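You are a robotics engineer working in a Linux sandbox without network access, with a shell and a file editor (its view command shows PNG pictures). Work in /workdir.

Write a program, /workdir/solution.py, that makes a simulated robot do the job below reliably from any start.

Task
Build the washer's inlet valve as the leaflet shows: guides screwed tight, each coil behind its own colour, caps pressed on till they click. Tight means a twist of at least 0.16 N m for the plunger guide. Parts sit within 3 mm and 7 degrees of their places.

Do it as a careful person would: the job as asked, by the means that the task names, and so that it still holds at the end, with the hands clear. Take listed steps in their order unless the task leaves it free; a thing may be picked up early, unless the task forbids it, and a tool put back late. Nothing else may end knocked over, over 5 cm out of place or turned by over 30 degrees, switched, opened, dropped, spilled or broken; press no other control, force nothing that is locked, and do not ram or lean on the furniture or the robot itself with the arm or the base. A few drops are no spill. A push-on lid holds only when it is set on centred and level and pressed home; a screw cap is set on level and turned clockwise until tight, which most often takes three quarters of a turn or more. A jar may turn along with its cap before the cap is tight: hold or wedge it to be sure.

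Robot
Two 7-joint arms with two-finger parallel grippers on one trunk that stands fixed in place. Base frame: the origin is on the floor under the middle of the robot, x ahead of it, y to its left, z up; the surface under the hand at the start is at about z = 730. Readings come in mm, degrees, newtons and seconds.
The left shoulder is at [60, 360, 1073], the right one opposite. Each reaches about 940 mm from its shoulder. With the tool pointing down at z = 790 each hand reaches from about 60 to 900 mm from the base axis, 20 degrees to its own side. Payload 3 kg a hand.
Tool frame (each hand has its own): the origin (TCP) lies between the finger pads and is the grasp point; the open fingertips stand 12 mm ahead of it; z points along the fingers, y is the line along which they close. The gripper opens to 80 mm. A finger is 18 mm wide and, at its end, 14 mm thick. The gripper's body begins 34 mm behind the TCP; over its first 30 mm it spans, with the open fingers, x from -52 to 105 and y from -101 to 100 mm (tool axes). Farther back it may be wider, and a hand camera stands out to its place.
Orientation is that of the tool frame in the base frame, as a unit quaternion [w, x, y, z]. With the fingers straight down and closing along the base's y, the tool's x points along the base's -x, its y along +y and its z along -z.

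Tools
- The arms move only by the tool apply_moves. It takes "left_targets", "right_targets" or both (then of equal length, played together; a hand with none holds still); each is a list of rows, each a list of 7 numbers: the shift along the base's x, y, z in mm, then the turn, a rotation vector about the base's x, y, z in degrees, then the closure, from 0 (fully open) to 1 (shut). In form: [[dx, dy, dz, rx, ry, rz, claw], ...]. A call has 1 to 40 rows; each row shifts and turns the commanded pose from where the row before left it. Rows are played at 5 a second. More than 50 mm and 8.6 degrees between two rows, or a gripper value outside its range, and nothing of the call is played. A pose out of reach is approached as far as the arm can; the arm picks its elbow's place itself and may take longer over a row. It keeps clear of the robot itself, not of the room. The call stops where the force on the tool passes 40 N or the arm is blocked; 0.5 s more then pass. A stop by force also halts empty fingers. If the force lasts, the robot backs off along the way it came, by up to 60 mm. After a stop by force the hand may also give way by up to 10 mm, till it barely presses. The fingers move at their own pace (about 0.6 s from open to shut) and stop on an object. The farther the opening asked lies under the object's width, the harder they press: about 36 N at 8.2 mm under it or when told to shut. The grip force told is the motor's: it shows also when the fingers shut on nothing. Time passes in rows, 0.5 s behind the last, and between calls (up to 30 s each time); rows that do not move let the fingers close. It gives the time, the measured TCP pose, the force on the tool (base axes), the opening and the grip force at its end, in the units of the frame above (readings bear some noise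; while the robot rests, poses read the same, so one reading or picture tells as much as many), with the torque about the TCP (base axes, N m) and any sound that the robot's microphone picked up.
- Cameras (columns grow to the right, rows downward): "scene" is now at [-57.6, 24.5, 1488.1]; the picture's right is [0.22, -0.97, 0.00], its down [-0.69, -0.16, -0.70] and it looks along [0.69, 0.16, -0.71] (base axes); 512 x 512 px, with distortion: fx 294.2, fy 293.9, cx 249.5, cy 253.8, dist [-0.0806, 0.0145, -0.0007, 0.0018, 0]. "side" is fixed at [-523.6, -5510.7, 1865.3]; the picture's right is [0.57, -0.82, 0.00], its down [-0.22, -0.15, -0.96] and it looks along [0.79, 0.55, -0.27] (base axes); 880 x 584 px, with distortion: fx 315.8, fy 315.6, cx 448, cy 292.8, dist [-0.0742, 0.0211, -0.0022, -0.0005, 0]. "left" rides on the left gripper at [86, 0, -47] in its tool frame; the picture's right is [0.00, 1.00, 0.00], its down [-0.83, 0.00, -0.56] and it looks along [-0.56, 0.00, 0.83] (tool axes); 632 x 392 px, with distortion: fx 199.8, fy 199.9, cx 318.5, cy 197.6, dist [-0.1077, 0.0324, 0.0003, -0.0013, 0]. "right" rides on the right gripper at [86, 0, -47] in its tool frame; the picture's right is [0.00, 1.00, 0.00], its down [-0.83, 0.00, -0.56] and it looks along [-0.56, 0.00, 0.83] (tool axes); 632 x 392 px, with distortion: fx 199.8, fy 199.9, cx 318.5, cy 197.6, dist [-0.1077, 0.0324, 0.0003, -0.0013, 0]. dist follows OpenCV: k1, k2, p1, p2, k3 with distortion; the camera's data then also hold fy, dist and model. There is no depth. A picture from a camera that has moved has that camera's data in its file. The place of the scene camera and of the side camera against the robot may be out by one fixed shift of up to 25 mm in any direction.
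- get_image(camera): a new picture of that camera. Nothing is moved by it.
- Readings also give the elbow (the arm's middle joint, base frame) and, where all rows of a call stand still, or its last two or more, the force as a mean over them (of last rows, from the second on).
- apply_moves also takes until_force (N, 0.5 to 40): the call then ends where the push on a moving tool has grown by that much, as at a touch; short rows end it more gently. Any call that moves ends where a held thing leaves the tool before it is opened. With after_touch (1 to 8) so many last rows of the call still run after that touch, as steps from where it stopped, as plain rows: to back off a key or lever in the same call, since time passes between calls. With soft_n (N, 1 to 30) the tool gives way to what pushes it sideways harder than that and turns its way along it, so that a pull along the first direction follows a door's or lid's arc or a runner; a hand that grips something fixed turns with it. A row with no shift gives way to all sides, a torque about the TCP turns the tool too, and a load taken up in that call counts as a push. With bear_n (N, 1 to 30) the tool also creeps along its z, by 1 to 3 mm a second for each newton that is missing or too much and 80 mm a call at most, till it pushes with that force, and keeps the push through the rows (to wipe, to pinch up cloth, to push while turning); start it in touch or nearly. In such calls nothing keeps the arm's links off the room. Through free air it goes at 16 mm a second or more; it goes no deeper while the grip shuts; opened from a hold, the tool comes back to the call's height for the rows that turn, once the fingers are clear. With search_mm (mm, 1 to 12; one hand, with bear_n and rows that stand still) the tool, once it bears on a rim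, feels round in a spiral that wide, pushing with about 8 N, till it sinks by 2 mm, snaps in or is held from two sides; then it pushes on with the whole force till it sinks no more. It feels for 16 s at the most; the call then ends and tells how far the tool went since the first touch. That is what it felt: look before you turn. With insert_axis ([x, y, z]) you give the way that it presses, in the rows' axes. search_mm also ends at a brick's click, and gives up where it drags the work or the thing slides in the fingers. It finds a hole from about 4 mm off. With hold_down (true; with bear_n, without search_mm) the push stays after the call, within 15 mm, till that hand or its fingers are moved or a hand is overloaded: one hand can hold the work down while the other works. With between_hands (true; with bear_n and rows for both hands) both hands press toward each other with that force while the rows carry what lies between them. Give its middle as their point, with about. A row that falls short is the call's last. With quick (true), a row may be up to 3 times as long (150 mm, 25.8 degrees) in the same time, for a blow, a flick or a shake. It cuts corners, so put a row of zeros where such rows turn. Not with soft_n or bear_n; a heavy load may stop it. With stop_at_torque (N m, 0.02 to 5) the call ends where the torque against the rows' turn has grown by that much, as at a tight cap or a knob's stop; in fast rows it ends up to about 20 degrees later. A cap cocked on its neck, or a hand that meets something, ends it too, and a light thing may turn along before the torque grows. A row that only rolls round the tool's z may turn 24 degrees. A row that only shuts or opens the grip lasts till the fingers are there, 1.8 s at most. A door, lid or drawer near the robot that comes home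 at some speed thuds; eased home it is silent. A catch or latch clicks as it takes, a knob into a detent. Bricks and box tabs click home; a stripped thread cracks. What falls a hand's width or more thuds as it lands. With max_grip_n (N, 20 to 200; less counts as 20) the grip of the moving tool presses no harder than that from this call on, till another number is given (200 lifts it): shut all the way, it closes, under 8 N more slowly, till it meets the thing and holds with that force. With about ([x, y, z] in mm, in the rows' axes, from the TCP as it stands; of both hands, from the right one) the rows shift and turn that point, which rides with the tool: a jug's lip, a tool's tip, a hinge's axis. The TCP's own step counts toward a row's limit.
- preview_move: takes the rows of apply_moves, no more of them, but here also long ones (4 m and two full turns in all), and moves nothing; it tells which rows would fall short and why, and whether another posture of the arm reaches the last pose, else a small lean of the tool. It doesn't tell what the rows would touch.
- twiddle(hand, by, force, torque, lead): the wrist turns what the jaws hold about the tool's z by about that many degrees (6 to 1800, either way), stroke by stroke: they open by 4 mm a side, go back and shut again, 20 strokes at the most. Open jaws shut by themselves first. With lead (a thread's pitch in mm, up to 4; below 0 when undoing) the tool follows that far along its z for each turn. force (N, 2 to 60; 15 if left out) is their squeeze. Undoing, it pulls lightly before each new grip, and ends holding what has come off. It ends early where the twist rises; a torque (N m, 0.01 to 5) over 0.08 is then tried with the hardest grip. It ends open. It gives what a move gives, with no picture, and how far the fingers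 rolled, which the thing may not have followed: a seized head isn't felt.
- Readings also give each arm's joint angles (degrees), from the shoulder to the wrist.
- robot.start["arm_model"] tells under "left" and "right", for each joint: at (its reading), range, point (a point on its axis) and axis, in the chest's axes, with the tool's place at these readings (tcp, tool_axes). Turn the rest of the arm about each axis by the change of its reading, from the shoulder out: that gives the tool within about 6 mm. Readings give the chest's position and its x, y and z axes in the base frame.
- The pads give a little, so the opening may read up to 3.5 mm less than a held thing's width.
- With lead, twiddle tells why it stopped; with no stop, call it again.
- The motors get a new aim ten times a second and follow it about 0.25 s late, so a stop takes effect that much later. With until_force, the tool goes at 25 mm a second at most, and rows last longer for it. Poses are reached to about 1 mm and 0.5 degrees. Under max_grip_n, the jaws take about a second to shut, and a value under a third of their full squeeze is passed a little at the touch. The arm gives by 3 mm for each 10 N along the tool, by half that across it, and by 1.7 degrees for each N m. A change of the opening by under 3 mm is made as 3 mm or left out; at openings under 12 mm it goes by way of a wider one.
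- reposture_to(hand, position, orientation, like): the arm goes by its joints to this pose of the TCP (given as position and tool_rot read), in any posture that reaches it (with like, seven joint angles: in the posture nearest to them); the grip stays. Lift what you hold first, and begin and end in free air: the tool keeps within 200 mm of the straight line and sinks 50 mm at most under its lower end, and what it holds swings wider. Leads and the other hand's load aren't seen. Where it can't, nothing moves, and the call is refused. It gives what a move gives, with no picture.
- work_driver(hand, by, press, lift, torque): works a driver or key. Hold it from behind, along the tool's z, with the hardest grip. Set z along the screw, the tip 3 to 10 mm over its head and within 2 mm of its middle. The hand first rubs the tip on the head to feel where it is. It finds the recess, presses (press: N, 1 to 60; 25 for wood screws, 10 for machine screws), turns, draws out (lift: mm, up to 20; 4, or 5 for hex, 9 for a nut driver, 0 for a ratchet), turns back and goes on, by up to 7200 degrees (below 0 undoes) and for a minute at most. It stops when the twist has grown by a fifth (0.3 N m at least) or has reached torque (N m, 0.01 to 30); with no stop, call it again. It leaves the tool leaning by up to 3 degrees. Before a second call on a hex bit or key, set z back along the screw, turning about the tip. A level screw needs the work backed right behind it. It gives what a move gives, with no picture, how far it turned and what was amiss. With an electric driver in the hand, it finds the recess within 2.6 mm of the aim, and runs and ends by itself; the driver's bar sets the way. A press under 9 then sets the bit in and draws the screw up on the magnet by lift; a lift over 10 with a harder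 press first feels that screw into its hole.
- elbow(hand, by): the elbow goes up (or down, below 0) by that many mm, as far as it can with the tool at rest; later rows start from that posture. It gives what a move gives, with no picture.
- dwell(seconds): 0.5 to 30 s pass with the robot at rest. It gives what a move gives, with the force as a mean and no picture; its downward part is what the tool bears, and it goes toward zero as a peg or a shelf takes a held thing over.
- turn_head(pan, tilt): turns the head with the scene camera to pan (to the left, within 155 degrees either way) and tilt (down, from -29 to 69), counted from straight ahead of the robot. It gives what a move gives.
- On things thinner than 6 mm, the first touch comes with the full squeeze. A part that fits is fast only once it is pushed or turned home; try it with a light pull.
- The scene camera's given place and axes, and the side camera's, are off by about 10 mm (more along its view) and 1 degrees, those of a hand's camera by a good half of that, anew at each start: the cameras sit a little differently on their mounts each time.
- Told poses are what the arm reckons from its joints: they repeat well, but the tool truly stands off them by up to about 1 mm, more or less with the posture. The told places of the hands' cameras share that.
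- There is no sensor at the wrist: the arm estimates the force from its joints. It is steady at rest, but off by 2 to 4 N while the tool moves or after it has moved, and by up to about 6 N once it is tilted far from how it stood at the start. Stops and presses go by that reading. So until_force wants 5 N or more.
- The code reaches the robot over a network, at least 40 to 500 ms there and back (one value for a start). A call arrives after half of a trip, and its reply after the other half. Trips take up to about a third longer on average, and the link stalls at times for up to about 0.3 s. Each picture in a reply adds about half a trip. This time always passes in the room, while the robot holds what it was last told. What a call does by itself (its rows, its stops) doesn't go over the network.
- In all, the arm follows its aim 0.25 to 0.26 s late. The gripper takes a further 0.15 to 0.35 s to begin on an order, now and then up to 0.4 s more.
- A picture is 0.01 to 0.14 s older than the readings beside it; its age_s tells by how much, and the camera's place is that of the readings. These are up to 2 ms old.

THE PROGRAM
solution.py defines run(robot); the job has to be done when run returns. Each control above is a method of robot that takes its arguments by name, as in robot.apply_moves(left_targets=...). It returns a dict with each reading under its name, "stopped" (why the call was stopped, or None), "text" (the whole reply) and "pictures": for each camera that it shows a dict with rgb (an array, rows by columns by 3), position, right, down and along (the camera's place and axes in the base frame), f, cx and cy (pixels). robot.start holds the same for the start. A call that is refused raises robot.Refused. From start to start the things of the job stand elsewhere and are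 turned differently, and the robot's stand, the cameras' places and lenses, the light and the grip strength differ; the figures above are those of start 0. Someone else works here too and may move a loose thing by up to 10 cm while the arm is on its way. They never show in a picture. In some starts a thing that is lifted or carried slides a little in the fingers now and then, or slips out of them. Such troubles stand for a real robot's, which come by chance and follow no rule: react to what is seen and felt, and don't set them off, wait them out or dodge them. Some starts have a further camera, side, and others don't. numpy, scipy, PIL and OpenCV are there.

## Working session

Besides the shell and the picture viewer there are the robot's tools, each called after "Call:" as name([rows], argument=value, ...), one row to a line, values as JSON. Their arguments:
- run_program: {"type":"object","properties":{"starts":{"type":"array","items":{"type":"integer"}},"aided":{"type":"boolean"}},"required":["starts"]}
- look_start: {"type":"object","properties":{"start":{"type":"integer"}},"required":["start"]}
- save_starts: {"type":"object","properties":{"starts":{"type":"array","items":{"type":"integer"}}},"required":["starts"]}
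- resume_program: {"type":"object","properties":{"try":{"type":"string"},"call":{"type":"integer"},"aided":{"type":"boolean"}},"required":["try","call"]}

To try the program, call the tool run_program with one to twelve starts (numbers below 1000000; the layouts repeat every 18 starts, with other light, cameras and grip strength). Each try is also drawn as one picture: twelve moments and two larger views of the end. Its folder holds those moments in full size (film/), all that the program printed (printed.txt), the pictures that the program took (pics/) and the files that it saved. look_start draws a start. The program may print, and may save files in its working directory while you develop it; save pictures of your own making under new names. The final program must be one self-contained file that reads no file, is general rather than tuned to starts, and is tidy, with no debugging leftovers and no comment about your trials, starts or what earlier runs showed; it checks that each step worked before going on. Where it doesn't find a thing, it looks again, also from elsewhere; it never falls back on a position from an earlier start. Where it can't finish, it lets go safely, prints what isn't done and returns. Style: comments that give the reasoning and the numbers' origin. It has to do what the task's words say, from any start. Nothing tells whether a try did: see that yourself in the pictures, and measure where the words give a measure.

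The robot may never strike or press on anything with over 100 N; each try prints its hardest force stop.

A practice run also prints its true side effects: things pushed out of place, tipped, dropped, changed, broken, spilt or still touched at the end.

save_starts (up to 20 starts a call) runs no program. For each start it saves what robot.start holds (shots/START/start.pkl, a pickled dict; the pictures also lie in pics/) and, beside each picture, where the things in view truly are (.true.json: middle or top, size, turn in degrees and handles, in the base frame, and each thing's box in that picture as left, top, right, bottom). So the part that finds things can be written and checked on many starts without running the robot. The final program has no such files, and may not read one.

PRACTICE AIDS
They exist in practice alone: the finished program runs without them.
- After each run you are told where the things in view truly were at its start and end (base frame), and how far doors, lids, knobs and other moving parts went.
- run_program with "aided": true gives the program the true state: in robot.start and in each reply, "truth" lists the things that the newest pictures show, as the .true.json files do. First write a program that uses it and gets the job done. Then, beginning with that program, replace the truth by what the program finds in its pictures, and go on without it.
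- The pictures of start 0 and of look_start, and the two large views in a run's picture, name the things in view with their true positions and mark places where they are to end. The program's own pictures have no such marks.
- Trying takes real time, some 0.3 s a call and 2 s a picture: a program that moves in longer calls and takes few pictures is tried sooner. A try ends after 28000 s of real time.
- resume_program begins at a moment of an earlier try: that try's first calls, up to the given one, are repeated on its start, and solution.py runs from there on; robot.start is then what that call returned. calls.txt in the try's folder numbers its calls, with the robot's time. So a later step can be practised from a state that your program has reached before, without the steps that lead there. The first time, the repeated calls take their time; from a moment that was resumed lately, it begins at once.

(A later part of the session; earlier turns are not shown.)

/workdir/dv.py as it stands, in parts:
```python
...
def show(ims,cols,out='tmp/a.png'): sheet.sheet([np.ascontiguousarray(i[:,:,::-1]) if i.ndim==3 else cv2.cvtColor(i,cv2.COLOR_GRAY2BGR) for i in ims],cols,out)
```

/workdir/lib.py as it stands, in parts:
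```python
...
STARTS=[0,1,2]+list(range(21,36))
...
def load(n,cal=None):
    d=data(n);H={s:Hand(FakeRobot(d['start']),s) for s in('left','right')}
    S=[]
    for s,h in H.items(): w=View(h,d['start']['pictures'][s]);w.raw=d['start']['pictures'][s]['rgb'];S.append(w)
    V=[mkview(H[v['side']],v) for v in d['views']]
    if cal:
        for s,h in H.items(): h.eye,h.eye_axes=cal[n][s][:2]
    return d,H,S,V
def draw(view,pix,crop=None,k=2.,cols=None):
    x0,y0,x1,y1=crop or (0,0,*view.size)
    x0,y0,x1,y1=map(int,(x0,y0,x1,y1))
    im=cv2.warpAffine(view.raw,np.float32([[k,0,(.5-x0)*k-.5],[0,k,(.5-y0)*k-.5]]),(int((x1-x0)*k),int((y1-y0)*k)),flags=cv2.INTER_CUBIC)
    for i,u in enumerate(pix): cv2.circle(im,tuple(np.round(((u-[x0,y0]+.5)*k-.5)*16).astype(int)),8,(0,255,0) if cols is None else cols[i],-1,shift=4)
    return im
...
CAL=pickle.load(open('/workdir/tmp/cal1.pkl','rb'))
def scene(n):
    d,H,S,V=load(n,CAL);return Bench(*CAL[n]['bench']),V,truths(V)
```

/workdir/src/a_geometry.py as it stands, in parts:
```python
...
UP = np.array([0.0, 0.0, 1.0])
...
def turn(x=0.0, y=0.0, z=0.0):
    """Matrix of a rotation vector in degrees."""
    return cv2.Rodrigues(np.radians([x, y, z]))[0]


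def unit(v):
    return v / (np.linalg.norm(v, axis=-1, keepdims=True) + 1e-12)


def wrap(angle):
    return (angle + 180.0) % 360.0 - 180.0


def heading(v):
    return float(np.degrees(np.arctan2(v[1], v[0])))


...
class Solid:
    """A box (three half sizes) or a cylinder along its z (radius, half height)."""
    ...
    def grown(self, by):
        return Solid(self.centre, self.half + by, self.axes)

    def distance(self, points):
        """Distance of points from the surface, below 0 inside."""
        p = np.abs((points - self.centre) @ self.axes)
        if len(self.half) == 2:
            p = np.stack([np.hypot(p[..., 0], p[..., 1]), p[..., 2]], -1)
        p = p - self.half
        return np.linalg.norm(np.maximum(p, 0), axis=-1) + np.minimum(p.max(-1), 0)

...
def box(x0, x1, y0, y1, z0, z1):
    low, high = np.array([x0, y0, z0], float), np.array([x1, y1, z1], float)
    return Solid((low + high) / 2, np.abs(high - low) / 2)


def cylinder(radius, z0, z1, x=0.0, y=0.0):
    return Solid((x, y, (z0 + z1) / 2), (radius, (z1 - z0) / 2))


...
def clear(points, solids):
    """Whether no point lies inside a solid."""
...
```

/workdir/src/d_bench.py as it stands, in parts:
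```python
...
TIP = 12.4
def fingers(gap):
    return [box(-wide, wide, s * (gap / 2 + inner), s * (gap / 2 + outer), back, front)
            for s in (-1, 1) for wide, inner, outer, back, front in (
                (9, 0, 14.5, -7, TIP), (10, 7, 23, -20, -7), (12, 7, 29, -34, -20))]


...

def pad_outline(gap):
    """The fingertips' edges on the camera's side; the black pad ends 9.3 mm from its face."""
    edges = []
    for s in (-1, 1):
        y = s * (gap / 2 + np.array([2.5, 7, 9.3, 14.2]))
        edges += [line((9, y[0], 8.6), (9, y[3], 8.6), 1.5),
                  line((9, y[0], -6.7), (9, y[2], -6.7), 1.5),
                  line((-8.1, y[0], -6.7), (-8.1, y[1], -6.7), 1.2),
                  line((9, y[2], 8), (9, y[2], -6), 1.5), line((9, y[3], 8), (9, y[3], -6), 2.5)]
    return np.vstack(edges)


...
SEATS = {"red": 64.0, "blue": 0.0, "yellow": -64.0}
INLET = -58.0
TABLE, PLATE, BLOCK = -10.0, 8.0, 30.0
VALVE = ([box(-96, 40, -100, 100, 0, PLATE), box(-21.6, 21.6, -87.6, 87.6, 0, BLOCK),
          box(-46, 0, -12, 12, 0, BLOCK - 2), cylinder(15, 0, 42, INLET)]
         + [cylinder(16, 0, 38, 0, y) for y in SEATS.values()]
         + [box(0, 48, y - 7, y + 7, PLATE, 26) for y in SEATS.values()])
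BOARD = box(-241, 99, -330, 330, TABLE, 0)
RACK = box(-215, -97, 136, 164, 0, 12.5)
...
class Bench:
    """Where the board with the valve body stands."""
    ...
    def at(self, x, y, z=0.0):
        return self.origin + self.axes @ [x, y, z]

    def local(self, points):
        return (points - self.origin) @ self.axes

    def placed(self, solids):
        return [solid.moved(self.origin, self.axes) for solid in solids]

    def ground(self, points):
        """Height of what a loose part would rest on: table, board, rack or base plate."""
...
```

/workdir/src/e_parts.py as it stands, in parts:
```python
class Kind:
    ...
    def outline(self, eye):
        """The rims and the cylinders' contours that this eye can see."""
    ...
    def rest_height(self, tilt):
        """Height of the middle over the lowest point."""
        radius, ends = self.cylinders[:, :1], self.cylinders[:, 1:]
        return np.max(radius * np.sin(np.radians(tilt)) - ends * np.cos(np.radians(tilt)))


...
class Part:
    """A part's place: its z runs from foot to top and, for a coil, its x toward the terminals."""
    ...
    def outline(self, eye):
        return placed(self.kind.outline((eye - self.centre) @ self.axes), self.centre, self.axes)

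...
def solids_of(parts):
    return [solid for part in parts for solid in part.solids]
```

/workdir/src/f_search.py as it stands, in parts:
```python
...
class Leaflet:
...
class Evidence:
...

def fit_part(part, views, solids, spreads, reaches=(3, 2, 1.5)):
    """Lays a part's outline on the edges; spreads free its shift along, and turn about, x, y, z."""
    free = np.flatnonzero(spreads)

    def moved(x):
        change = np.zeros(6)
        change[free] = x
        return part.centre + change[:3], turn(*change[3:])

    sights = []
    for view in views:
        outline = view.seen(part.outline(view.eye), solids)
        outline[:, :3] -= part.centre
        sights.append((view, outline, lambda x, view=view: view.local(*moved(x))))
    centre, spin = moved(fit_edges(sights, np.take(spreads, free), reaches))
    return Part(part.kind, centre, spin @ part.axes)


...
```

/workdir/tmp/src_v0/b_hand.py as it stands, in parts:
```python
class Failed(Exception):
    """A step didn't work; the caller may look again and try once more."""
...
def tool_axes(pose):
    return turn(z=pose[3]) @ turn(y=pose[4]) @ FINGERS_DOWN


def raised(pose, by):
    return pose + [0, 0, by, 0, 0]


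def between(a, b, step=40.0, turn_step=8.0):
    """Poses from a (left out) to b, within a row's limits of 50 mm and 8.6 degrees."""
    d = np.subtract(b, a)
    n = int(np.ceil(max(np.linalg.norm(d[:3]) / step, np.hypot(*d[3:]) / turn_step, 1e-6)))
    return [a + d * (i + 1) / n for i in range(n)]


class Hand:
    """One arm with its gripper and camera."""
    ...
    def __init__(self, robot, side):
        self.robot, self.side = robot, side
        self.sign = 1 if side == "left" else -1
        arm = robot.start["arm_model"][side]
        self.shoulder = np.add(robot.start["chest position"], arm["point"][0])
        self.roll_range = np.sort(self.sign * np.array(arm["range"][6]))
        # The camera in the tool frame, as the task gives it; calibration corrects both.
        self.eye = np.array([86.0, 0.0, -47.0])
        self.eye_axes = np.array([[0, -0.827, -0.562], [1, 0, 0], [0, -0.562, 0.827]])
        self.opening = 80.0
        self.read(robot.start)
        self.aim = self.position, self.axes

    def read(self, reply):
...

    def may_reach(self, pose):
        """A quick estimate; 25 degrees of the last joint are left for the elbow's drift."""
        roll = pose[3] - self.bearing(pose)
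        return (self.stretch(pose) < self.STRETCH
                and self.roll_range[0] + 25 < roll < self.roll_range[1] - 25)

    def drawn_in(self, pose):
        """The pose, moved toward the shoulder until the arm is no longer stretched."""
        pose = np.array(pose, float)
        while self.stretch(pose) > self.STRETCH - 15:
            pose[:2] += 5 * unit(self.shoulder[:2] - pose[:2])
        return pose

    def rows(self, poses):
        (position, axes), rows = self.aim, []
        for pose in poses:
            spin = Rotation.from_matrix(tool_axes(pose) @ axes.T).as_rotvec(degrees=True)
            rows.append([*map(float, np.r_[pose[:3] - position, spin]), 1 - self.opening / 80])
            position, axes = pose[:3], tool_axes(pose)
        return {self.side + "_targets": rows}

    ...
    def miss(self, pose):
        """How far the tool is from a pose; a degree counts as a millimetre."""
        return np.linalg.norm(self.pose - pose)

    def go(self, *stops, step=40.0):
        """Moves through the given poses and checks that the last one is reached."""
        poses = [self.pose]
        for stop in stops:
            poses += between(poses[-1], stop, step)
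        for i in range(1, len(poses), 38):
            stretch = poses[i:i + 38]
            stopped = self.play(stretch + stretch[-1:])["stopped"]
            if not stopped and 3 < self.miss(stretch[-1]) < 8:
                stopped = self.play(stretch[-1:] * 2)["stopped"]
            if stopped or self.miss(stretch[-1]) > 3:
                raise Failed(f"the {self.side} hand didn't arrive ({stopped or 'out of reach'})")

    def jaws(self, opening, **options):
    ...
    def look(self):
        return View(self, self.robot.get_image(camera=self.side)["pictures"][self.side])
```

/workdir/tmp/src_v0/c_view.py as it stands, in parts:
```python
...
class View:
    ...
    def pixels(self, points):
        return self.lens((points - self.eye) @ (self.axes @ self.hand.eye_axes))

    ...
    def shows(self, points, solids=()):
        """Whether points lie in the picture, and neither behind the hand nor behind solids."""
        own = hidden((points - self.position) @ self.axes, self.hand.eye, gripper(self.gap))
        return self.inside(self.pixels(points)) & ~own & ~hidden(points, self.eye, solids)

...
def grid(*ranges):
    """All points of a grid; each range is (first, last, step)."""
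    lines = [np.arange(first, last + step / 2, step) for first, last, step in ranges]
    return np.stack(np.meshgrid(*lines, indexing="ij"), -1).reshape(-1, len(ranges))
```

```bash
cd /workdir && python3 - <<'E'
def edit(f,*pairs):
    s=open(f).read()
    for a,b in pairs:
        assert a in s,a
        s=s.replace(a,b)
    open(f,'w').write(s)
edit('src/b_hand.py',
('''    def may_reach(self, pose):
        """A quick estimate; 25 degrees of the last joint are left for the elbow's drift."""
        roll = pose[3] - self.bearing(pose)
        return (self.stretch(pose) < self.STRETCH
                and self.roll_range[0] + 25 < roll < self.roll_range[1] - 25)
''','''    def may_turn(self, point, yaw):
        """25 degrees of the last joint are left for the elbow's drift."""
        return self.roll_range[0] + 25 < yaw - self.bearing(point) < self.roll_range[1] - 25

    def may_reach(self, pose, slack=0.0):
        """A quick estimate, to spare most questions to the robot."""
        return self.may_turn(pose, pose[3]) and self.stretch(pose) < self.STRETCH - slack

    def reaches(self, *stops):
        """Asks the robot whether the arm can follow through these poses."""
        poses = [self.pose]
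        for stop in stops:
            poses += between(poses[-1], stop, 150, 45)
        return "fall short" not in self.robot.preview_move(**self.rows(poses[1:]))["text"]
'''),
('''    def go(self, *stops, step=40.0):
        """Moves through the given poses and checks that the last one is reached."""
        poses = [self.pose]
        for stop in stops:
            poses += between(poses[-1], stop, step)
        for i in range(1, len(poses), 38):
            stretch = poses[i:i + 38]
            stopped = self.play(stretch + stretch[-1:])["stopped"]
            if not stopped and 3 < self.miss(stretch[-1]) < 8:
                stopped = self.play(stretch[-1:] * 2)["stopped"]
            if stopped or self.miss(stretch[-1]) > 3:
                raise Failed(f"the {self.side} hand didn't arrive ({stopped or 'out of reach'})")
''','''    def go(self, *stops):
        """Moves through the given poses and checks that the last one is reached."""
        poses = [self.pose]
        for stop in stops:
            poses += between(poses[-1], stop)
        poses.append(poses[-1])
        for i in range(1, len(poses), 40):
            if self.play(poses[i:i + 40])["stopped"]:
                raise Failed(f"the {self.side} hand was stopped on its way")
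        if 3 < self.miss(poses[-1]) < 8:
            self.play(between(self.pose, poses[-1]) + poses[-1:])
        if self.miss(poses[-1]) > 3:
            raise Failed(f"the {self.side} hand didn't arrive")

    def feel_to(self, pose, force=10):
        """Moves slowly and tells whether it got there without meeting anything.

        The force reading jumps by some newtons as the arm moves, so a first stop gets a second try.
        """
        for _ in range(2):
            way = between(self.pose, pose, 5)
            if not self.play(way + way[-1:], until_force=force)["stopped"] or self.miss(pose) < 1.5:
                break
        return self.miss(pose) < 2
'''),
('''        self.opening = 80.0
''','''        self.opening = 80.0
        # Out of the other arm's way, which wouldn't avoid this one's camera, and over the table.
        self.rest = np.array([380.0, self.sign * 450, 1050, 0, 0])
'''))
edit('src/f_search.py',
('''def fit_part(part, views, solids, spreads, reaches=(3, 2, 1.5)):
    """Lays a part's outline on the edges; spreads free its shift along, and turn about, x, y, z."""''',
'''def fit_part(part, views, solids, spreads, axes=np.eye(3), reaches=(3, 2, 1.5)):
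    """Lays a part's outline on the edges; spreads free its shift along, and turn about, the axes."""'''),
("return part.centre + change[:3], turn(*change[3:])","return part.centre + axes @ change[:3], turn(*axes @ change[3:])"))
edit('src/d_bench.py',
('''def pad_outline(gap):''','''@functools.cache
def hand_points(gap):
    """The hand's surface; what lies behind the fingers is 3 mm larger all round than it is."""
    body = [box(-23, 23, -105, 105, -60, -33), box(-58, -20, -21, 21, -95, -42),
            Solid((93, 0, -67), (16, 18, 17), turn(y=-34)), box(20, 85, -18, 18, -100, -68)]
    wrist = [box(-30, 30, -105, 105, -165, -60), cylinder(48, -280, -120)]
    return np.vstack([solid.points(step) for solids, step in ((fingers(gap), 5), (body, 9), (wrist, 25))
                      for solid in solids])


def pad_outline(gap):'''),
('''BOARD = box(''','''TABLE_TOP = box(-600, 900, -900, 900, TABLE - 400, TABLE)
BOARD = box('''))
E
cat > src/g_plan.py <<'E'


def carried(points, pose):
    return pose[:3] + points @ tool_axes(pose).T


class Room:
    """What is known of the things on the bench, and how a hand gets around among them."""

    def __init__(self, bench, hands):
        self.bench, self.hands = bench, hands
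        self.leaflet, self.loose, self.fitted = None, [], []

    def solids(self, without=None, firm=0.0, loose=0.0):
        """Everything but one part, grown by margins for firm and for loose things."""
        fixed = self.bench.placed([TABLE_TOP, BOARD, RACK] + VALVE)
        fixed += solids_of(part for part in self.fitted if part is not without)
        lying = solids_of(part for part in self.loose if part is not without)
        lying += [self.leaflet.solid] if self.leaflet else []
        return [s.grown(firm) for s in fixed] + [s.grown(loose) for s in lying]

    def travel(self, hand, goal, load=None):
        """Up, across and down, 12 mm clear of everything, but low: a load may slip."""
        for other in self.hands:
            if other is not hand and other.miss(other.rest) > 20:
                self.cross(other, other.rest)
        self.cross(hand, goal, load)

    def cross(self, hand, goal, load=None):
        points = hand_points(round(hand.gap))
        points = np.vstack([points, load.points() if load else hand_points(round(hand.opening))])
        obstacles = self.solids(firm=12, loose=12)
        for height in np.arange(max(hand.pose[2], goal[2]), 1200, 15):
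            up, over = (raised(pose, height - pose[2]) for pose in (hand.pose, goal))
            way = [hand.drawn_in(pose) for pose in between(up, over, 20, 7)]
            if all(clear(carried(points, pose), obstacles) for pose in [up] + way + [over]):
                break
        # The arm lags, so it waits for a row at each corner.
        hand.go(up, up, *[hand.drawn_in(pose) for pose in between(up, over, 34)[:-1]], over, over, goal)

    def look_at(self, hand, point, yaw, back=50, height=100):
        """A picture from as near the wanted eye point as reach and things allow."""
        pose = np.r_[point, yaw, 0]
        pose[:3] += turn(z=yaw) @ [-back, 0, height] - tool_axes(pose) @ hand.eye
        pose, obstacles = hand.drawn_in(pose), self.solids(firm=12, loose=12)
        while not clear(carried(hand_points(round(hand.opening)), pose), obstacles):
            pose = hand.drawn_in(raised(pose, 8))
        self.travel(hand, pose)
        return hand.look()

    def free_spots(self, part):
        """Three places on the board with room for a hand all round, if possible in reach of both."""
        cells = grid((-215, 75, 10), (-305, 305, 10), (0, 0, 1)) @ self.bench.axes.T + self.bench.origin
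        others = self.solids(without=part)[2:]
        space = np.min([solid.distance(cells + 8 * UP) for solid in others], axis=0)
        stretch = np.array([max(hand.stretch(np.r_[cell + 40 * UP, 0, 0]) for hand in self.hands)
                            for cell in cells])
        score = (np.minimum(space, 65) - 0.3 * np.maximum(stretch - 690, 0)
                 - 0.02 * np.linalg.norm(cells - part.centre, axis=1))
        score[space < part.kind.size + 5] = -np.inf
        for _ in range(3):
            spot = cells[score.argmax()]
            score[np.linalg.norm(cells - spot, axis=1) < 50] = -np.inf
            yield spot


class Grip:
    """A way to take a part by one of its cylinders, with the TCP at a level along its axis."""

    def __init__(self, bench, hand, part, shape, level, yaw, pitch):
        self.hand, self.part, self.shape, self.level = hand, part, shape, level
        radius, low, high = shape
        self.width = 2 * radius
        self.pose = np.r_[part.centre + level * part.axis, yaw, pitch]
        # A lying part is taken with the pads' corners, since the tips can't go below the ground.
        tips = carried(TIP_CORNERS + np.sign(TIP_CORNERS) * [0, radius, 0], self.pose)
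        self.pose[2] += max(0, (bench.ground(tips) + 1.2 - tips[:, 2]).max())
        self.take_at(self.pose)
        axis = self.held.centre + np.arange(low + 0.25, high, 0.5)[:, None] * self.held.axis
        self.contact = 0.5 * (np.abs(axis - [0, 0, 2.8]) < [9, 9, 9.6]).all(1).sum()

    def take_at(self, pose):
        """The jaws bring the part's axis into their middle plane."""
        axes = tool_axes(pose)
        held = self.part.moved(-axes.T @ pose[:3], axes.T)
        align = np.degrees(np.cross(held.axis, unit(held.axis * [1, 0, 1])))
        self.held = Part(held.kind, held.centre * [1, 0, 1], turn(*align) @ held.axes)

    def pitch_for(self, tilt):
        return wrap(tilt - np.degrees(np.arctan2(-self.held.axis[0], -self.held.axis[2])))

    def pose_for(self, spot, tilt, yaw):
        """The pose that rests the held part on a spot, tilted toward the yaw's heading."""
        pose = np.r_[spot + self.part.kind.rest_height(abs(tilt)) * UP, yaw, self.pitch_for(tilt)]
        pose[:3] -= tool_axes(pose) @ self.held.centre
        return pose


TIP_CORNERS = np.array([(x, y, TIP) for x in (-9, 9) for y in (-20, -1, 1, 20)], float)


def grips(room, part):
    """All grips that may be in reach and lay at least 6 mm of the part on the pads, with a cost."""
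    standing = not 8 < part.tilt < 172
    poses = [part]
    if part.kind.reversible and not standing:
        poses.append(Part(part.kind, part.centre, part.axes @ turn(x=180)))
    for part, hand in itertools.product(poses, room.hands):
        facing = heading(part.axes[:, 0] if standing else part.axis)
        for yaw in facing + np.arange(-360, 361, 15 if standing else 180):
            # A coil's terminals stand out, so the jaws stay over 50 degrees away from them.
            aside = abs(np.sin(np.radians(yaw - facing))) * (part.kind in COILS.values())
            if aside > 0.6 or not hand.may_turn(part.centre, yaw):
                continue
            for pitch in range(-48, 61, 6 if standing else 3):
                if not hand.may_reach(np.r_[part.centre, yaw, pitch], -30):
                    continue
                for shape, over in itertools.product(part.kind.cylinders, (3, 0, -3, -7)):
                    grip = Grip(room.bench, hand, part, shape, shape[2] + over, yaw, pitch)
                    if grip.contact >= min(6, shape[2] - shape[1]):
                        yield grip, ((pitch / 40) ** 2 + 6 / grip.contact + 2 * aside
                                     + (part.kind.cylinders[-1, 2] - shape[2]) / 20
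                                     + abs(yaw - hand.bearing(part.centre)) / 200
                                     + np.linalg.norm(part.centre - hand.shoulder) / 400
                                     + 0.3 * (hand.miss(hand.rest) < 20))


def plan(room, part, spots, tilts=(0,), facing=None, lean=60):
    """Finds a grip, an opening and the pose that sets the part on one of the spots, or None.

    Wide margins to loose things and to the arm's full stretch are tried first. lean limits the
    hand's pitch as it sets down; facing is where a coil's terminals have to point.
    """
    choices = [(cost + 2.5 * (grip.pitch_for(tilt) / lean) ** 2, grip, tilt)
               for grip, cost in grips(room, part) for tilt in tilts
               if abs(grip.pitch_for(tilt)) <= lean]
    choices.sort(key=lambda choice: choice[0])
    asked = {}

    def reached(hand, *poses):
        key = hand, len(poses), *np.round(poses[-1] / [30, 30, 30, 1, 1])
        if key not in asked:
            asked[key] = hand.reaches(*[stop for p in poses for stop in (raised(p, 80), p)])
        return asked[key]

    for margin, play in ((7, 14), (3, 10), (1, 7)):
        obstacles = room.solids(part, 1, margin)

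        @functools.cache
        def free(hand, width, *pose):
            points = carried(hand_points(round(width + play)), np.array(pose))
            return hand.may_reach(np.array(pose), 2 * margin - 2) and all(
                clear(points + rise * UP, obstacles) for rise in (0, 15, 40))

        for _, grip, tilt in choices:
            hand = grip.hand
            ends = (grip.pose_for(spot, tilt, yaw)
                    for spot in spots for yaw in end_yaws(grip, spot, tilt, facing))
            if (free(hand, grip.width, *grip.pose)
                    and clear(hand_points(round(grip.width + 2)), grip.held.solids)):
                for end in ends:
                    if free(hand, grip.width, *end.round(1)):
                        if not reached(hand, grip.pose):
                            break
                        if reached(hand, grip.pose, end):
                            return grip, grip.width + play, end
    return None


def end_yaws(grip, spot, tilt, facing):
    """Yaws to set down at, best first.

    A part left lying should point across the arm's line: the wrist bends most easily sideways.
    """
    if facing is not None:
        terminals = grip.held.moved(0, tool_axes(np.r_[0, 0, 0, 0, grip.pitch_for(0)])).axes[:, 0]
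        return wrap(facing - heading(terminals)) + np.array([0, -360, 360])
    bearing = grip.hand.bearing(spot)
    liked = bearing - 90 * grip.hand.sign if tilt else (bearing + grip.pose[3]) / 2
    return sorted(range(-240, 241, 15), key=lambda yaw: abs(yaw - liked))
E
cat > tmp/feas.py <<'E'
import sys;sys.path.insert(0,'.')
from lib import *
LAY=pickle.load(open('tmp/layouts.pkl','rb'))
K={k.name:k for k in (DIAPHRAGM,PLUNGER,GUIDE,CAP,FILTER,*COILS.values())}
def fake(self,*stops):
    p=stops[-1];out=-(tool_axes(p)[:2,2]@unit(self.shoulder[:2]-p[:2]))
    return out<np.sin(np.radians(42))
Hand.reaches=fake
for n in list(map(int,sys.argv[1:])) or STARTS:
    d,H,S,V=load(n,CAL);b=Bench(*CAL[n]['bench']);R=Room(b,list(H.values()));R.leaflet=Leaflet(*LAY[n]['leaflet'])
    R.loose=[Part(K[k],c,a) for k,c,a in LAY[n]['parts']]
    s=f'{n}({n%18}): ';t0=time.time()
    steps=[(k,y,z) for k,z in ((DIAPHRAGM,30),(PLUNGER,41),(GUIDE,36)) for y in SEATS.values()]+[(COILS[c],y,57) for c,y in SEATS.items()]+[(CAP,y,83.5) for y in SEATS.values()]+[(FILTER,None,14)]
    for k,y,z in steps:
        spot=b.at(0,y,z) if y is not None else b.at(INLET,0,z)
        part=min([p for p in R.loose if p.kind is k],key=lambda p:p.tilt//10)
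        for i in range(4):
            t=time.time()
            m=plan(R,part,[spot],facing=b.yaw if 'coil' in k.name else None,lean=22);how='M'
            if not m: sp=list(R.free_spots(part));m=plan(R,part,sp);how='S'
            if not m: m=plan(R,part,sp,(-90,90));how='L'
            if not m: s+=f'\n  NONE {k.name} {b.local(part.centre).round()} tilt {part.tilt:.0f} head {heading(part.axis):.0f}\n';R.loose.remove(part);break
            g,o,e=m
            if how!='M' or g.pose[4] or o-g.width<13: s+=f'[{k.name[:3]} {how}{g.hand.side[0]} {g.pose[3]:.0f}/{g.pose[4]:.0f}>{e[3]:.0f}/{e[4]:.0f} c{g.contact:.0f} w{g.width:.0f}+{o-g.width:.0f} {time.time()-t:.0f}s] '
            R.loose.remove(part);part=g.held.moved(e[:3],tool_axes(e))
            if how=='M': R.fitted.append(Part(k,part.centre-(6*UP if k is GUIDE else 0)));break
            R.loose.append(part)
    print(s,f'total {time.time()-t0:.0f}',flush=True)
E
python3 tmp/feas.py 0 1 27
```

```text
0(0): [plu Sl 89/42>30/-45 c9 w10+14 0s] [gui Sl 80/39>30/-51 c18 w17+14 0s] [gui Sl 2/-33>-15/58 c18 w17+14 0s] [red Ml -30/-18>-30/-18 c13 w35+14 1s] [yel Mr 0/-6>0/-6 c10 w35+14 0s] [cap Mr 15/-6>30/-6 c10 w24+14 1s]  total 11
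1(1): [dia Ml 0/-12>-15/-12 c10 w16+14 0s] [plu Ml -15/-18>-15/-18 c20 w10+14 0s] [plu Ml -30/-12>-30/-12 c20 w10+14 2s] [gui Ml 0/-6>-30/-6 c10 w17+14 1s] [red Sr 0/0>15/0 c20 w35+14 3s] [yel Mr 15/-12>15/-12 c20 w35+14 0s] [cap Ml -60/-6>-45/-6 c10 w24+14 1s] [cap Ml -45/-12>-30/-12 c10 w24+14 1s] [cap Mr 15/-12>15/-12 c10 w24+14 1s]  total 14
27(9): 
  NONE plunger [119.  48.  -5.] tilt 90 head -92
[gui Sl -54/-36>-60/54 c14 w17+14 0s] [fil Sr -84/48>-45/-41 c10 w13+14 0s]  total 10
```

```bash
cd /workdir && python3 - <<'E'
s=open('src/g_plan.py').read()
a=s.index('class Grip:');b=s.index('def plan(')
s=s[:a]+'''TIP_CORNERS = np.array([(x, y, TIP) for x in (-9, 9) for y in (-20, -1, 1, 20)], float)


class Grip:
    """A way to take a part by one of its cylinders, with the TCP at a level along its axis."""

    def __init__(self, bench, hand, part, shape, level, yaw, pitch):
        self.hand, self.part, self.shape, self.level = hand, part, shape, level
        radius, low, high = shape
        self.pose = np.r_[part.centre + level * part.axis, yaw, pitch]
        # A lying part that is hemmed in can only be taken end to end, and laid down elsewhere.
        self.by_ends = abs(tool_axes(self.pose)[:, 1] @ part.axis) > 0.7
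        self.width = part.kind.height if self.by_ends else 2 * radius
        # The tips can't go below the ground, so a low part gets only the pads' ends or corners.
        tips = carried(TIP_CORNERS + np.sign(TIP_CORNERS) * [0, self.width / 2, 0], self.pose)
        self.pose[2] += max(0, (bench.ground(tips) + 1.2 - tips[:, 2]).max())
        self.take_at(self.pose)
        if self.by_ends:
            touch = np.arange(-radius, radius, 0.5)[:, None] * [0, 0, 1]
        else:
            touch = np.arange(low + 0.25, high, 0.5)[:, None] * self.held.axis
        self.contact = 0.5 * (np.abs(self.held.centre + touch - [0, 0, 2.8]) < [9, 9, 9.6]).all(1).sum()

    def take_at(self, pose):
        """Sets how the part sits in the tool frame; the jaws centre it and square it up."""
        axes = tool_axes(pose)
        held = self.part.moved(-axes.T @ pose[:3], axes.T)
        square = unit(held.axis * ([0, 1, 0] if self.by_ends else [1, 0, 1]))
        self.held = Part(held.kind, held.centre * [1, 0, 1],
                         turn(*np.degrees(np.cross(held.axis, square))) @ held.axes)

    def pitch_for(self, tilt):
        if self.by_ends:
            return self.pose[4] if tilt else np.inf
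        return wrap(tilt - np.degrees(np.arctan2(-self.held.axis[0], -self.held.axis[2])))

    def pose_for(self, spot, tilt, yaw):
        """The pose that rests the held part on a spot, tilted toward the yaw's heading."""
        pose = np.r_[spot + self.part.kind.rest_height(abs(tilt)) * UP, yaw, self.pitch_for(tilt)]
        pose[:3] -= tool_axes(pose) @ self.held.centre
        return pose


def grips(room, part):
    """All grips that may be in reach and lay enough of the part on the pads, each with a cost."""
    standing = not 8 < part.tilt < 172
    ways_up = [part]
    if part.kind.reversible and not standing:
        ways_up.append(Part(part.kind, part.centre, part.axes @ turn(x=180)))
    for part, hand in itertools.product(ways_up, room.hands):
        facing = heading(part.axes[:, 0] if standing else part.axis)
        step = 15 if standing else 90 if abs(part.tilt - 90) < 20 else 180
        for yaw in facing + np.arange(-360, 361, step):
            # A coil's terminals stand out, so the jaws stay over 50 degrees away from them.
            aside = abs(np.sin(np.radians(yaw - facing))) * (standing and part.kind in COILS.values())
            if aside > 0.6 or not hand.may_turn(part.centre, yaw):
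                continue
            for pitch in range(-48, 61, 6 if standing else 3):
                if not hand.may_reach(np.r_[part.centre, yaw, pitch], -30):
                    continue
                for shape, over in itertools.product(part.kind.cylinders, (3, 0, -3, -7)):
                    level = 0 if not standing and round(yaw - facing) % 180 else shape[2] + over
                    grip = Grip(room.bench, hand, part, shape, level, yaw, pitch)
                    if grip.contact >= min(6, shape[2] - shape[1]):
                        yield grip, ((pitch / 40) ** 2 + 6 / grip.contact + 2 * aside
                                     + (part.kind.cylinders[-1, 2] - shape[2]) / 20
                                     + abs(yaw - hand.bearing(part.centre)) / 200
                                     + np.linalg.norm(part.centre - hand.shoulder) / 400
                                     + 0.3 * (hand.miss(hand.rest) < 20))


'''+s[b:]
s=s.replace("liked = bearing - 90 * grip.hand.sign if tilt else (bearing + grip.pose[3]) / 2","liked = bearing - 90 * grip.hand.sign * (not grip.by_ends) if tilt else (bearing + grip.pose[3]) / 2")
open('src/g_plan.py','w').write(s)
E
python3 tmp/feas.py | sed -e 's/\[[a-z]* M[lr] [-0-9]*\/-\?\(0\|6\|12\)>[^]]*+14[^]]*\] //g'
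```

```text
0(0): [plu Sl 89/42>30/-45 c9 w10+14 0s] [gui Sl 80/39>30/-51 c18 w17+14 0s] [gui Sl 2/-33>-15/58 c18 w17+14 1s] [red Ml -30/-18>-30/-18 c13 w35+14 1s]  total 11
1(1): [plu Ml -15/-18>-15/-18 c20 w10+14 0s] [red Sr 0/0>15/0 c20 w35+14 3s]  total 13
2(2): [dia Ll 94/9>-90/-6 c16 w16+14 1s] [dia Sr 90/-30>165/60 c12 w16+14 1s] [gui Sl -7/36>15/-54 c18 w17+14 1s] [fil Sr 92/-30>60/58 c16 w13+14 1s]  total 12
21(3): [gui Ll -78/0>-105/-2 c16 w17+14 1s] [gui Sl -105/39>-60/-51 c18 w17+14 1s]  total 10
22(4): [dia Ml -84/-36>-195/1 c12 w16+14 0s] [gui Ll -64/0>-30/0 c15 w62+14 1s] [gui Sl -120/48>-75/-42 c20 w17+14 1s] [fil Sr 90/-30>45/60 c16 w13+14 1s]  total 11
23(5): [gui Sl -26/-33>-30/58 c18 w17+14 0s] [red Mr 15/-18>15/-18 c13 w35+10 2s]  total 12
24(6): [red Sr 0/0>15/0 c20 w35+14 3s] [yel Ml 0/-18>0/-18 c10 w35+10 1s] [cap Ml -45/-18>-30/-18 c10 w24+14 1s] [fil Mr 15/-18>30/-18 c10 w13+14 1s]  total 12
25(7): [gui Sl -17/51>-15/-40 c21 w17+14 1s]  total 11
26(8): [plu Ll -89/-3>-75/-2 c16 w10+14 1s] [plu Sl -75/-36>-105/54 c8 w10+14 1s] [gui Sl 17/45>0/-45 c20 w17+14 1s]  total 12
27(9): [plu Lr 178/24>30/24 c7 w36+14 1s] [plu Sl -60/48>-30/-42 c8 w10+14 1s] [gui Sl -54/-36>-60/54 c14 w17+14 1s] [fil Sr -84/48>-45/-41 c10 w13+14 0s]  total 13
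28(10): 
  NONE plunger [125. -74.  -5.] tilt 90 head 148
[red Ml -30/-18>-30/-18 c20 w35+14 1s]  total 10
29(11): [gui Ll -85/0>-120/-1 c16 w17+14 1s] [gui Sl -120/48>-75/-42 c20 w17+14 1s]  total 13
30(12):  total 11
31(13): [gui Sl -172/39>-90/-52 c18 w17+14 1s]  total 11
32(14): [dia Ml -90/-21>-195/10 c10 w16+14 0s] [gui Sl -42/-33>-30/57 c18 w17+14 1s]  total 11
33(15): [dia Ll -3/0>-15/0 c8 w22+14 2s] [dia Sl 75/51>30/-39 c16 w16+14 1s] [gui Sl 1/-39>0/50 c18 w17+14 1s]  total 13
34(16): [gui Sl -144/45>-75/-45 c20 w17+14 1s]  total 12
35(17): [plu Mr 45/-18>30/-18 c16 w10+10 0s]  total 9
```

```bash
cd /workdir && python3 - <<'E'
s=open('src/g_plan.py').read()
a='''                for shape, over in itertools.product(part.kind.cylinders, (3, 0, -3, -7)):
                    level = 0 if not standing and round(yaw - facing) % 180 else shape[2] + over
'''
b='''                for shape, level in levels(part.kind, standing, round(yaw - facing) % 180):
'''
assert a in s
s=s.replace(a,b)
s=s.replace('''def grips(room, part):''','''def levels(kind, standing, askew):
    """The cylinders to grip and the TCP's levels on them."""
    if askew and not standing:
        return [(kind.cylinders[-1], 0)]
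    return [(shape, shape[2] - down) for shape in kind.cylinders
            for down in ((-3, 0, 3, 7) if standing else (-3, 0, 3, 7, 12, 18, 24))]


def grips(room, part):''')
open('src/g_plan.py','w').write(s)
E
python3 tmp/feas.py 28 22 | sed -e 's/\[[a-z]* M[lr] [-0-9]*\/-\?\(0\|6\|12\)>[^]]*+14[^]]*\] //g'
cat > tmp/f2.py <<'E'
exec(open('tmp/feas.py').read().split('for n in list')[0])
n=22
d,H,S,V=load(n,CAL);b=Bench(*CAL[n]['bench']);R=Room(b,list(H.values()));R.leaflet=Leaflet(*LAY[n]['leaflet'])
R.loose=[Part(K[k],c,a) for k,c,a in LAY[n]['parts']]
part=[p for p in R.loose if p.kind is DIAPHRAGM and p.tilt>10][0];print(b.local(part.centre),part.axis)
spot=b.at(0,-64,30)
g,o,e=plan(R,part,[spot],lean=22);print(g.pose,e,g.held.centre,g.held.axis)
for yaw in (-60,-15,-195):
    p=g.pose_for(spot,0,yaw);pts=carried(hand_points(30),p)
    print(p,g.hand.stretch(p),[(i,round(s.distance(pts).min(),1)) for i,s in enumerate(R.solids(part,1,7)) if s.distance(pts).min()<1])
E
python3 tmp/f2.py
```

```text
28(10): 
  NONE plunger [125. -74.  -5.] tilt 90 head 148
[red Ml -30/-18>-30/-18 c20 w35+14 1s]  total 10
22(4): [dia Ml -84/-36>-195/1 c12 w16+14 0s] [gui Ll 26/6>-120/7 c18 w17+14 2s] [gui Sl 60/39>15/-51 c22 w17+14 1s] [fil Sr 90/-30>45/60 c16 w13+14 0s]  total 12
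[-14.65 339.7    7.07] [-0.06  0.6   0.8 ]
[725.92 375.77 756.01 -84.16 -36.  ] [ 740.89  -34.5   791.83 -195.      0.82] [-0.16 -0.   11.  ] [ 0.01  0.   -1.  ]
[740.89 -34.5  791.83 -60.     0.82] 705.03626414223 [(9, np.float64(0.2))]
[740.89 -34.5  791.83 -15.     0.82] 705.3139210950707 [(9, np.float64(0.2))]
[ 740.89  -34.5   791.83 -195.      0.82] 699.9144982622133 [(9, np.float64(0.2))]
```

```bash
cd /workdir && cat > tmp/f2.py <<'E'
exec(open('tmp/feas.py').read().split('for n in list')[0])
n=28
d,H,S,V=load(n,CAL);b=Bench(*CAL[n]['bench']);R=Room(b,list(H.values()));R.leaflet=Leaflet(*LAY[n]['leaflet'])
R.loose=[Part(K[k],c,a) for k,c,a in LAY[n]['parts']]
part=[p for p in R.loose if p.kind is PLUNGER and p.tilt>10][0];print(b.local(part.centre),part.axis,b.origin)
print([(p.kind.name,b.local(p.centre).round()) for p in R.loose if np.linalg.norm(p.centre-part.centre)<150])
O=R.solids(part);res=[]
for g,c in grips(R,part):
    pts=carried(hand_points(round(g.width+7)),g.pose);dd=np.array([s.distance(pts).min() for s in O]);dd[0]+=10
    if g.hand.stretch(g.pose)<719: res.append((dd.min(),dd.argmin(),g.hand.side,g.pose[3:].round(),g.level,g.contact,g.hand.stretch(g.pose).round()))
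res.sort(key=lambda r:-r[0])
for r in res[:14]: print(r)
print(len(O))
b,V,T=scene(n)
ims=[]
for v in sorted([v for v in V if v.shows(part.centre[None])[0]],key=lambda v:np.linalg.norm(v.eye-part.centre))[:2]:
    u=v.pixels(part.centre);ims.append(draw(v,list(v.pixels(R.leaflet.outline(10)[:,:3])),(u[0]-100,u[1]-70,u[0]+100,u[1]+70),3))
show(ims,2)
E
python3 tmp/f2.py
```

```text
[124.9  -73.65  -5.34] [-0.85  0.52  0.  ] [690.84  79.39 739.58]
[('plunger', array([125., -74.,  -5.]))]
(np.float64(4.159806816687954), np.int64(35), 'right', array([148.,  36.]), np.float64(-0.29999999999999716), np.float64(7.0), np.float64(717.0))
(np.float64(3.7584433333716625), np.int64(1), 'right', array([148.,  33.]), np.float64(5.700000000000003), np.float64(7.5), np.float64(717.0))
(np.float64(3.753001619007911), np.int64(35), 'right', array([148.,  36.]), np.float64(-0.29999999999999716), np.float64(7.5), np.float64(717.0))
(np.float64(3.5363118211784013), np.int64(1), 'right', array([148.,  30.]), np.float64(5.700000000000003), np.float64(8.0), np.float64(719.0))
(np.float64(3.4455717322804826), np.int64(1), 'right', array([148.,  36.]), np.float64(5.700000000000003), np.float64(7.5), np.float64(715.0))
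(np.float64(3.3373507142694905), np.int64(1), 'right', array([148.,  33.]), np.float64(-6.299999999999997), np.float64(7.5), np.float64(716.0))
(np.float64(3.216863487707301), np.int64(1), 'right', array([148.,  36.]), np.float64(-6.299999999999997), np.float64(7.0), np.float64(714.0))
(np.float64(3.024582374361387), np.int64(1), 'right', array([148.,  30.]), np.float64(-6.299999999999997), np.float64(8.0), np.float64(719.0))
(np.float64(2.714812896155429), np.int64(35), 'right', array([148.,  33.]), np.float64(-0.29999999999999716), np.float64(7.5), np.float64(719.0))
(np.float64(2.6400411418171643), np.int64(1), 'right', array([148.,  39.]), np.float64(5.700000000000003), np.float64(7.0), np.float64(713.0))
(np.float64(2.6400411418171643), np.int64(1), 'right', array([148.,  39.]), np.float64(-0.29999999999999716), np.float64(7.0), np.float64(716.0))
(np.float64(2.6400411418171643), np.int64(1), 'right', array([148.,  39.]), np.float64(-0.29999999999999716), np.float64(7.0), np.float64(715.0))
(np.float64(2.6400411418171643), np.int64(1), 'right', array([148.,  39.]), np.float64(-6.299999999999997), np.float64(7.0), np.float64(713.0))
(np.float64(1.4591679473616992), np.int64(35), 'right', array([148.,  39.]), np.float64(5.700000000000003), np.float64(7.0), np.float64(718.0))
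36
```

View /workdir/tmp/a.png

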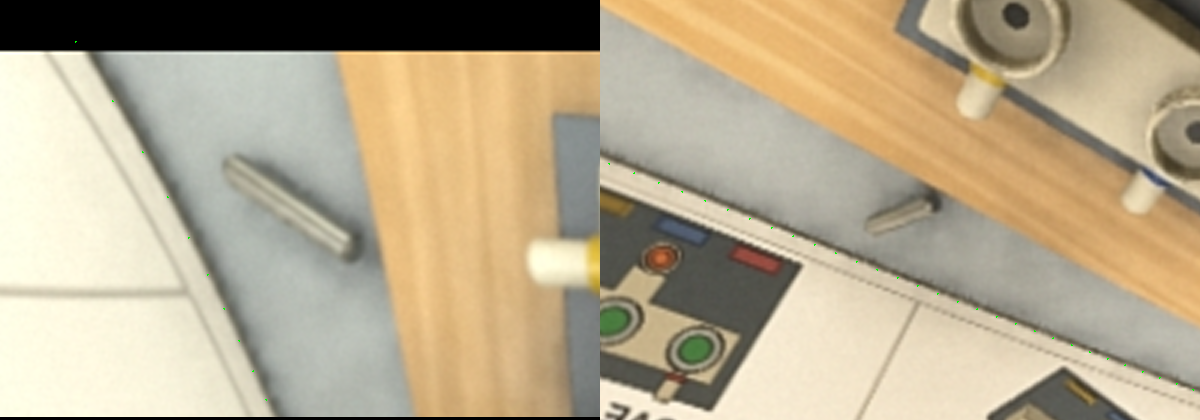

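```bash
cd /workdir && python3 - <<'E'
s=open('src/g_plan.py').read()
a=s.index('TIP_CORNERS = np');b=s.index('def plan(')
s=s[:a]+'''TIP_CORNERS = np.array([(x, y, TIP) for x in (-9, 9) for y in (-20, -1, 1, 20)], float)


class Grip:
    """A way to take a part by one of its cylinders, with the TCP at a level along its axis.

    A lying part that is hemmed in can be taken askew, so that the closing jaws square it up, or
    end to end (skew 90). Either only serves to lay it down in the open.
    """

    def __init__(self, bench, hand, part, shape, level, yaw, pitch, skew=0):
        self.hand, self.part, self.shape, self.level, self.skew = hand, part, shape, level, skew
        radius, low, high = shape
        self.pose = np.r_[part.centre + level * part.axis, yaw, pitch]
        self.width = part.kind.height if skew == 90 else 2 * radius
        self.span = self.width + (self.width / 3 + 18) * np.tan(np.radians(abs(skew) % 90))
        # The tips can't go below the ground, so a low part gets only the pads' ends or corners.
        tips = carried(TIP_CORNERS + np.sign(TIP_CORNERS) * [0, self.span / 2, 0], self.pose)
        self.pose[2] += max(0, (bench.ground(tips) + 1.2 - tips[:, 2]).max())
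        self.take_at(self.pose)
        if skew == 90:
            touch = np.arange(-radius, radius, 0.5)[:, None] * [0, 0, 1]
        else:
            touch = np.arange(low + 0.25, high, 0.5)[:, None] * self.held.axis
        on_pad = np.abs(self.held.centre + touch - [0, 0, 2.8]) < [9, 9, 9.6]
        self.contact = 0.5 * on_pad.all(1).sum()

    def take_at(self, pose):
        """Sets how the part sits in the tool frame once the jaws have centred and squared it."""
        axes = tool_axes(pose)
        held = self.part.moved(-axes.T @ pose[:3], axes.T)
        axis = unit(held.axis * ([0, 1, 0] if self.skew == 90 else [1, 0, 1]))
        self.held = Part(held.kind, (held.centre + self.level * held.axis) * [1, 0, 1] - self.level * axis,
                         turn(*np.degrees(np.cross(held.axis, axis))) @ held.axes)

    def pitch_for(self, tilt):
        if self.skew:
            return self.pose[4] if tilt else np.inf
        return wrap(tilt - np.degrees(np.arctan2(-self.held.axis[0], -self.held.axis[2])))

    def pose_for(self, spot, tilt, yaw):
        """The pose that rests the held part on a spot, tilted toward the yaw's heading."""
        pose = np.r_[spot + self.part.kind.rest_height(abs(tilt)) * UP, yaw, self.pitch_for(tilt)]
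        pose[:3] -= tool_axes(pose) @ self.held.centre
        return pose


def approaches(part):
    """Yields the part either way up, a yaw, a skew and what these two cost."""
    if not 8 < part.tilt < 172:
        for angle in range(-360, 361, 15):
            # A coil's terminals stand out, so the jaws stay over 50 degrees away from them.
            aside = abs(np.sin(np.radians(angle))) if part.kind in COILS.values() else 0
            if aside < 0.6:
                yield part, heading(part.axes[:, 0]) + angle, 0, 2 * aside
        return
    skews = (0, -15, 15, -30, 30, 90) if abs(part.tilt - 90) < 20 else (0,)
    for way_up in [part] + [Part(part.kind, part.centre, part.axes @ turn(x=180))] * part.kind.reversible:
        for angle, skew in itertools.product(range(-360, 361, 180), skews):
            yield way_up, heading(way_up.axis) + angle + skew, skew, min(abs(skew) / 15, 3)


def grips(room, loose):
    """All grips that may be in reach and lay enough of the part on the pads, each with a cost."""
    downs, step = ((-3, 0, 3, 7), 6) if loose.tilt < 8 else ((-3, 0, 3, 7, 12, 18, 24), 3)
    shapes = loose.kind.cylinders
    holds = [(shape, shape[2] - down) for shape in shapes for down in downs]
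    for hand, (part, yaw, skew, cost) in itertools.product(room.hands, approaches(loose)):
        cost += (abs(yaw - hand.bearing(part.centre)) / 200 + 0.3 * (hand.miss(hand.rest) < 20)
                 + np.linalg.norm(part.centre - hand.shoulder) / 400)
        for pitch in range(-48, 61, 6 if skew else step):
            if hand.may_reach(np.r_[part.centre, yaw, pitch], -30):
                for shape, level in [(shapes[-1], 0)] if skew == 90 else holds:
                    grip = Grip(room.bench, hand, part, shape, level, yaw, pitch, skew)
                    if grip.contact >= min(6, shape[2] - shape[1]):
                        yield grip, (cost + (pitch / 40) ** 2 + 6 / grip.contact
                                     + (shapes[-1, 2] - shape[2]) / 20)


'''+s[b:]
s=s.replace("(not grip.by_ends)","(grip.skew != 90)").replace("free(hand, grip.width, *grip.pose)","free(hand, grip.span, *grip.pose)").replace("return grip, grip.width + play, end","return grip, play, end")
open('src/g_plan.py','w').write(s)
s=open('tmp/feas.py').read()
s=s.replace("o-g.width<13","o<13").replace("+{o-g.width:.0f}","s{g.skew}+{o}")
open('tmp/feas.py','w').write(s)
E
python3 tmp/feas.py | sed -e 's/\[[a-z]* M[lr] [-0-9]*\/-\?\(0\|6\|12\)>[^]]*+14[^]]*\] //g'
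```

```text
0(0): [plu Sl 89/42>30/-45 c9 w10s0+14 1s] [gui Sl 80/45>30/-45 c22 w17s0+14 1s] [gui Sl 2/-33>-15/58 c22 w17s0+14 1s] [red Ml -30/-18>-30/-18 c13 w35s0+14 1s]  total 13
1(1): [plu Ml -15/-18>-15/-18 c20 w10s0+14 0s] [red Sr 0/0>15/0 c20 w35s0+14 3s]  total 13
2(2): [dia Ll 94/9>-90/-6 c16 w16s0+14 2s] [dia Sr 90/-30>165/60 c12 w16s0+14 2s] [gui Sl -7/39>15/-51 c22 w17s0+14 1s] [fil Sr 92/-30>60/58 c16 w13s0+14 1s]  total 15
21(3): [gui Ll -78/0>-105/-2 c18 w17s0+14 2s] [gui Sl -105/39>-60/-51 c22 w17s0+14 1s]  total 12
22(4): [dia Ml -84/-36>-195/1 c12 w16s0+14 0s] [gui Ll 26/6>-120/7 c18 w17s0+14 3s] [gui Sl 60/39>15/-51 c22 w17s0+14 2s] [fil Sr 90/-30>45/60 c16 w13s0+14 1s]  total 13
23(5): [gui Sl -26/-33>-30/58 c22 w17s0+14 1s] [red Mr 15/-18>15/-18 c13 w35s0+10 2s]  total 11
24(6): [red Sr 0/0>15/0 c20 w35s0+14 3s] [yel Ml 0/-18>0/-18 c10 w35s0+10 1s] [cap Ml -45/-18>-30/-18 c10 w24s0+14 1s] [fil Mr 15/-18>30/-18 c10 w13s0+14 1s]  total 12
25(7): [gui Sl -17/48>0/-43 c22 w17s0+14 2s]  total 12
26(8): [plu Ll -89/-3>-75/-2 c18 w10s0+14 2s] [plu Sl -75/-36>-105/54 c8 w10s0+14 1s] [gui Sl 17/48>0/-42 c23 w17s0+14 2s]  total 13
27(9): [plu Lr 178/24>30/24 c7 w36s90+14 1s] [plu Sl -60/48>-30/-42 c8 w10s0+14 2s] [gui Sl -54/-33>-60/57 c22 w17s0+14 1s] [fil Sr -84/48>-45/-41 c10 w13s0+14 1s]  total 14
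28(10): [plu Ll -197/18>-120/18 c12 w10s15+14 1s] [plu Sr 60/48>30/-42 c8 w10s0+14 1s] [red Ml -30/-18>-30/-18 c20 w35s0+14 1s]  total 11
29(11): [gui Ll -85/0>-120/-1 c18 w17s0+14 2s] [gui Sl -120/48>-75/-42 c23 w17s0+14 2s]  total 13
30(12):  total 9
31(13): [gui Sl -172/39>-90/-52 c22 w17s0+14 2s]  total 11
32(14): [dia Ml -90/-21>-195/10 c10 w16s0+14 1s] [gui Sl -42/-33>-30/57 c22 w17s0+14 1s]  total 10
33(15): [dia Ll 87/9>-105/-7 c16 w16s0+14 2s] [dia Sl -105/48>-60/-42 c10 w16s0+14 2s] [gui Sl 1/-39>0/50 c18 w17s0+14 2s]  total 15
34(16): [gui Sl -144/48>-75/-42 c22 w17s0+14 2s]  total 12
35(17): [plu Mr 45/-18>30/-18 c16 w10s0+10 0s]  total 7
```

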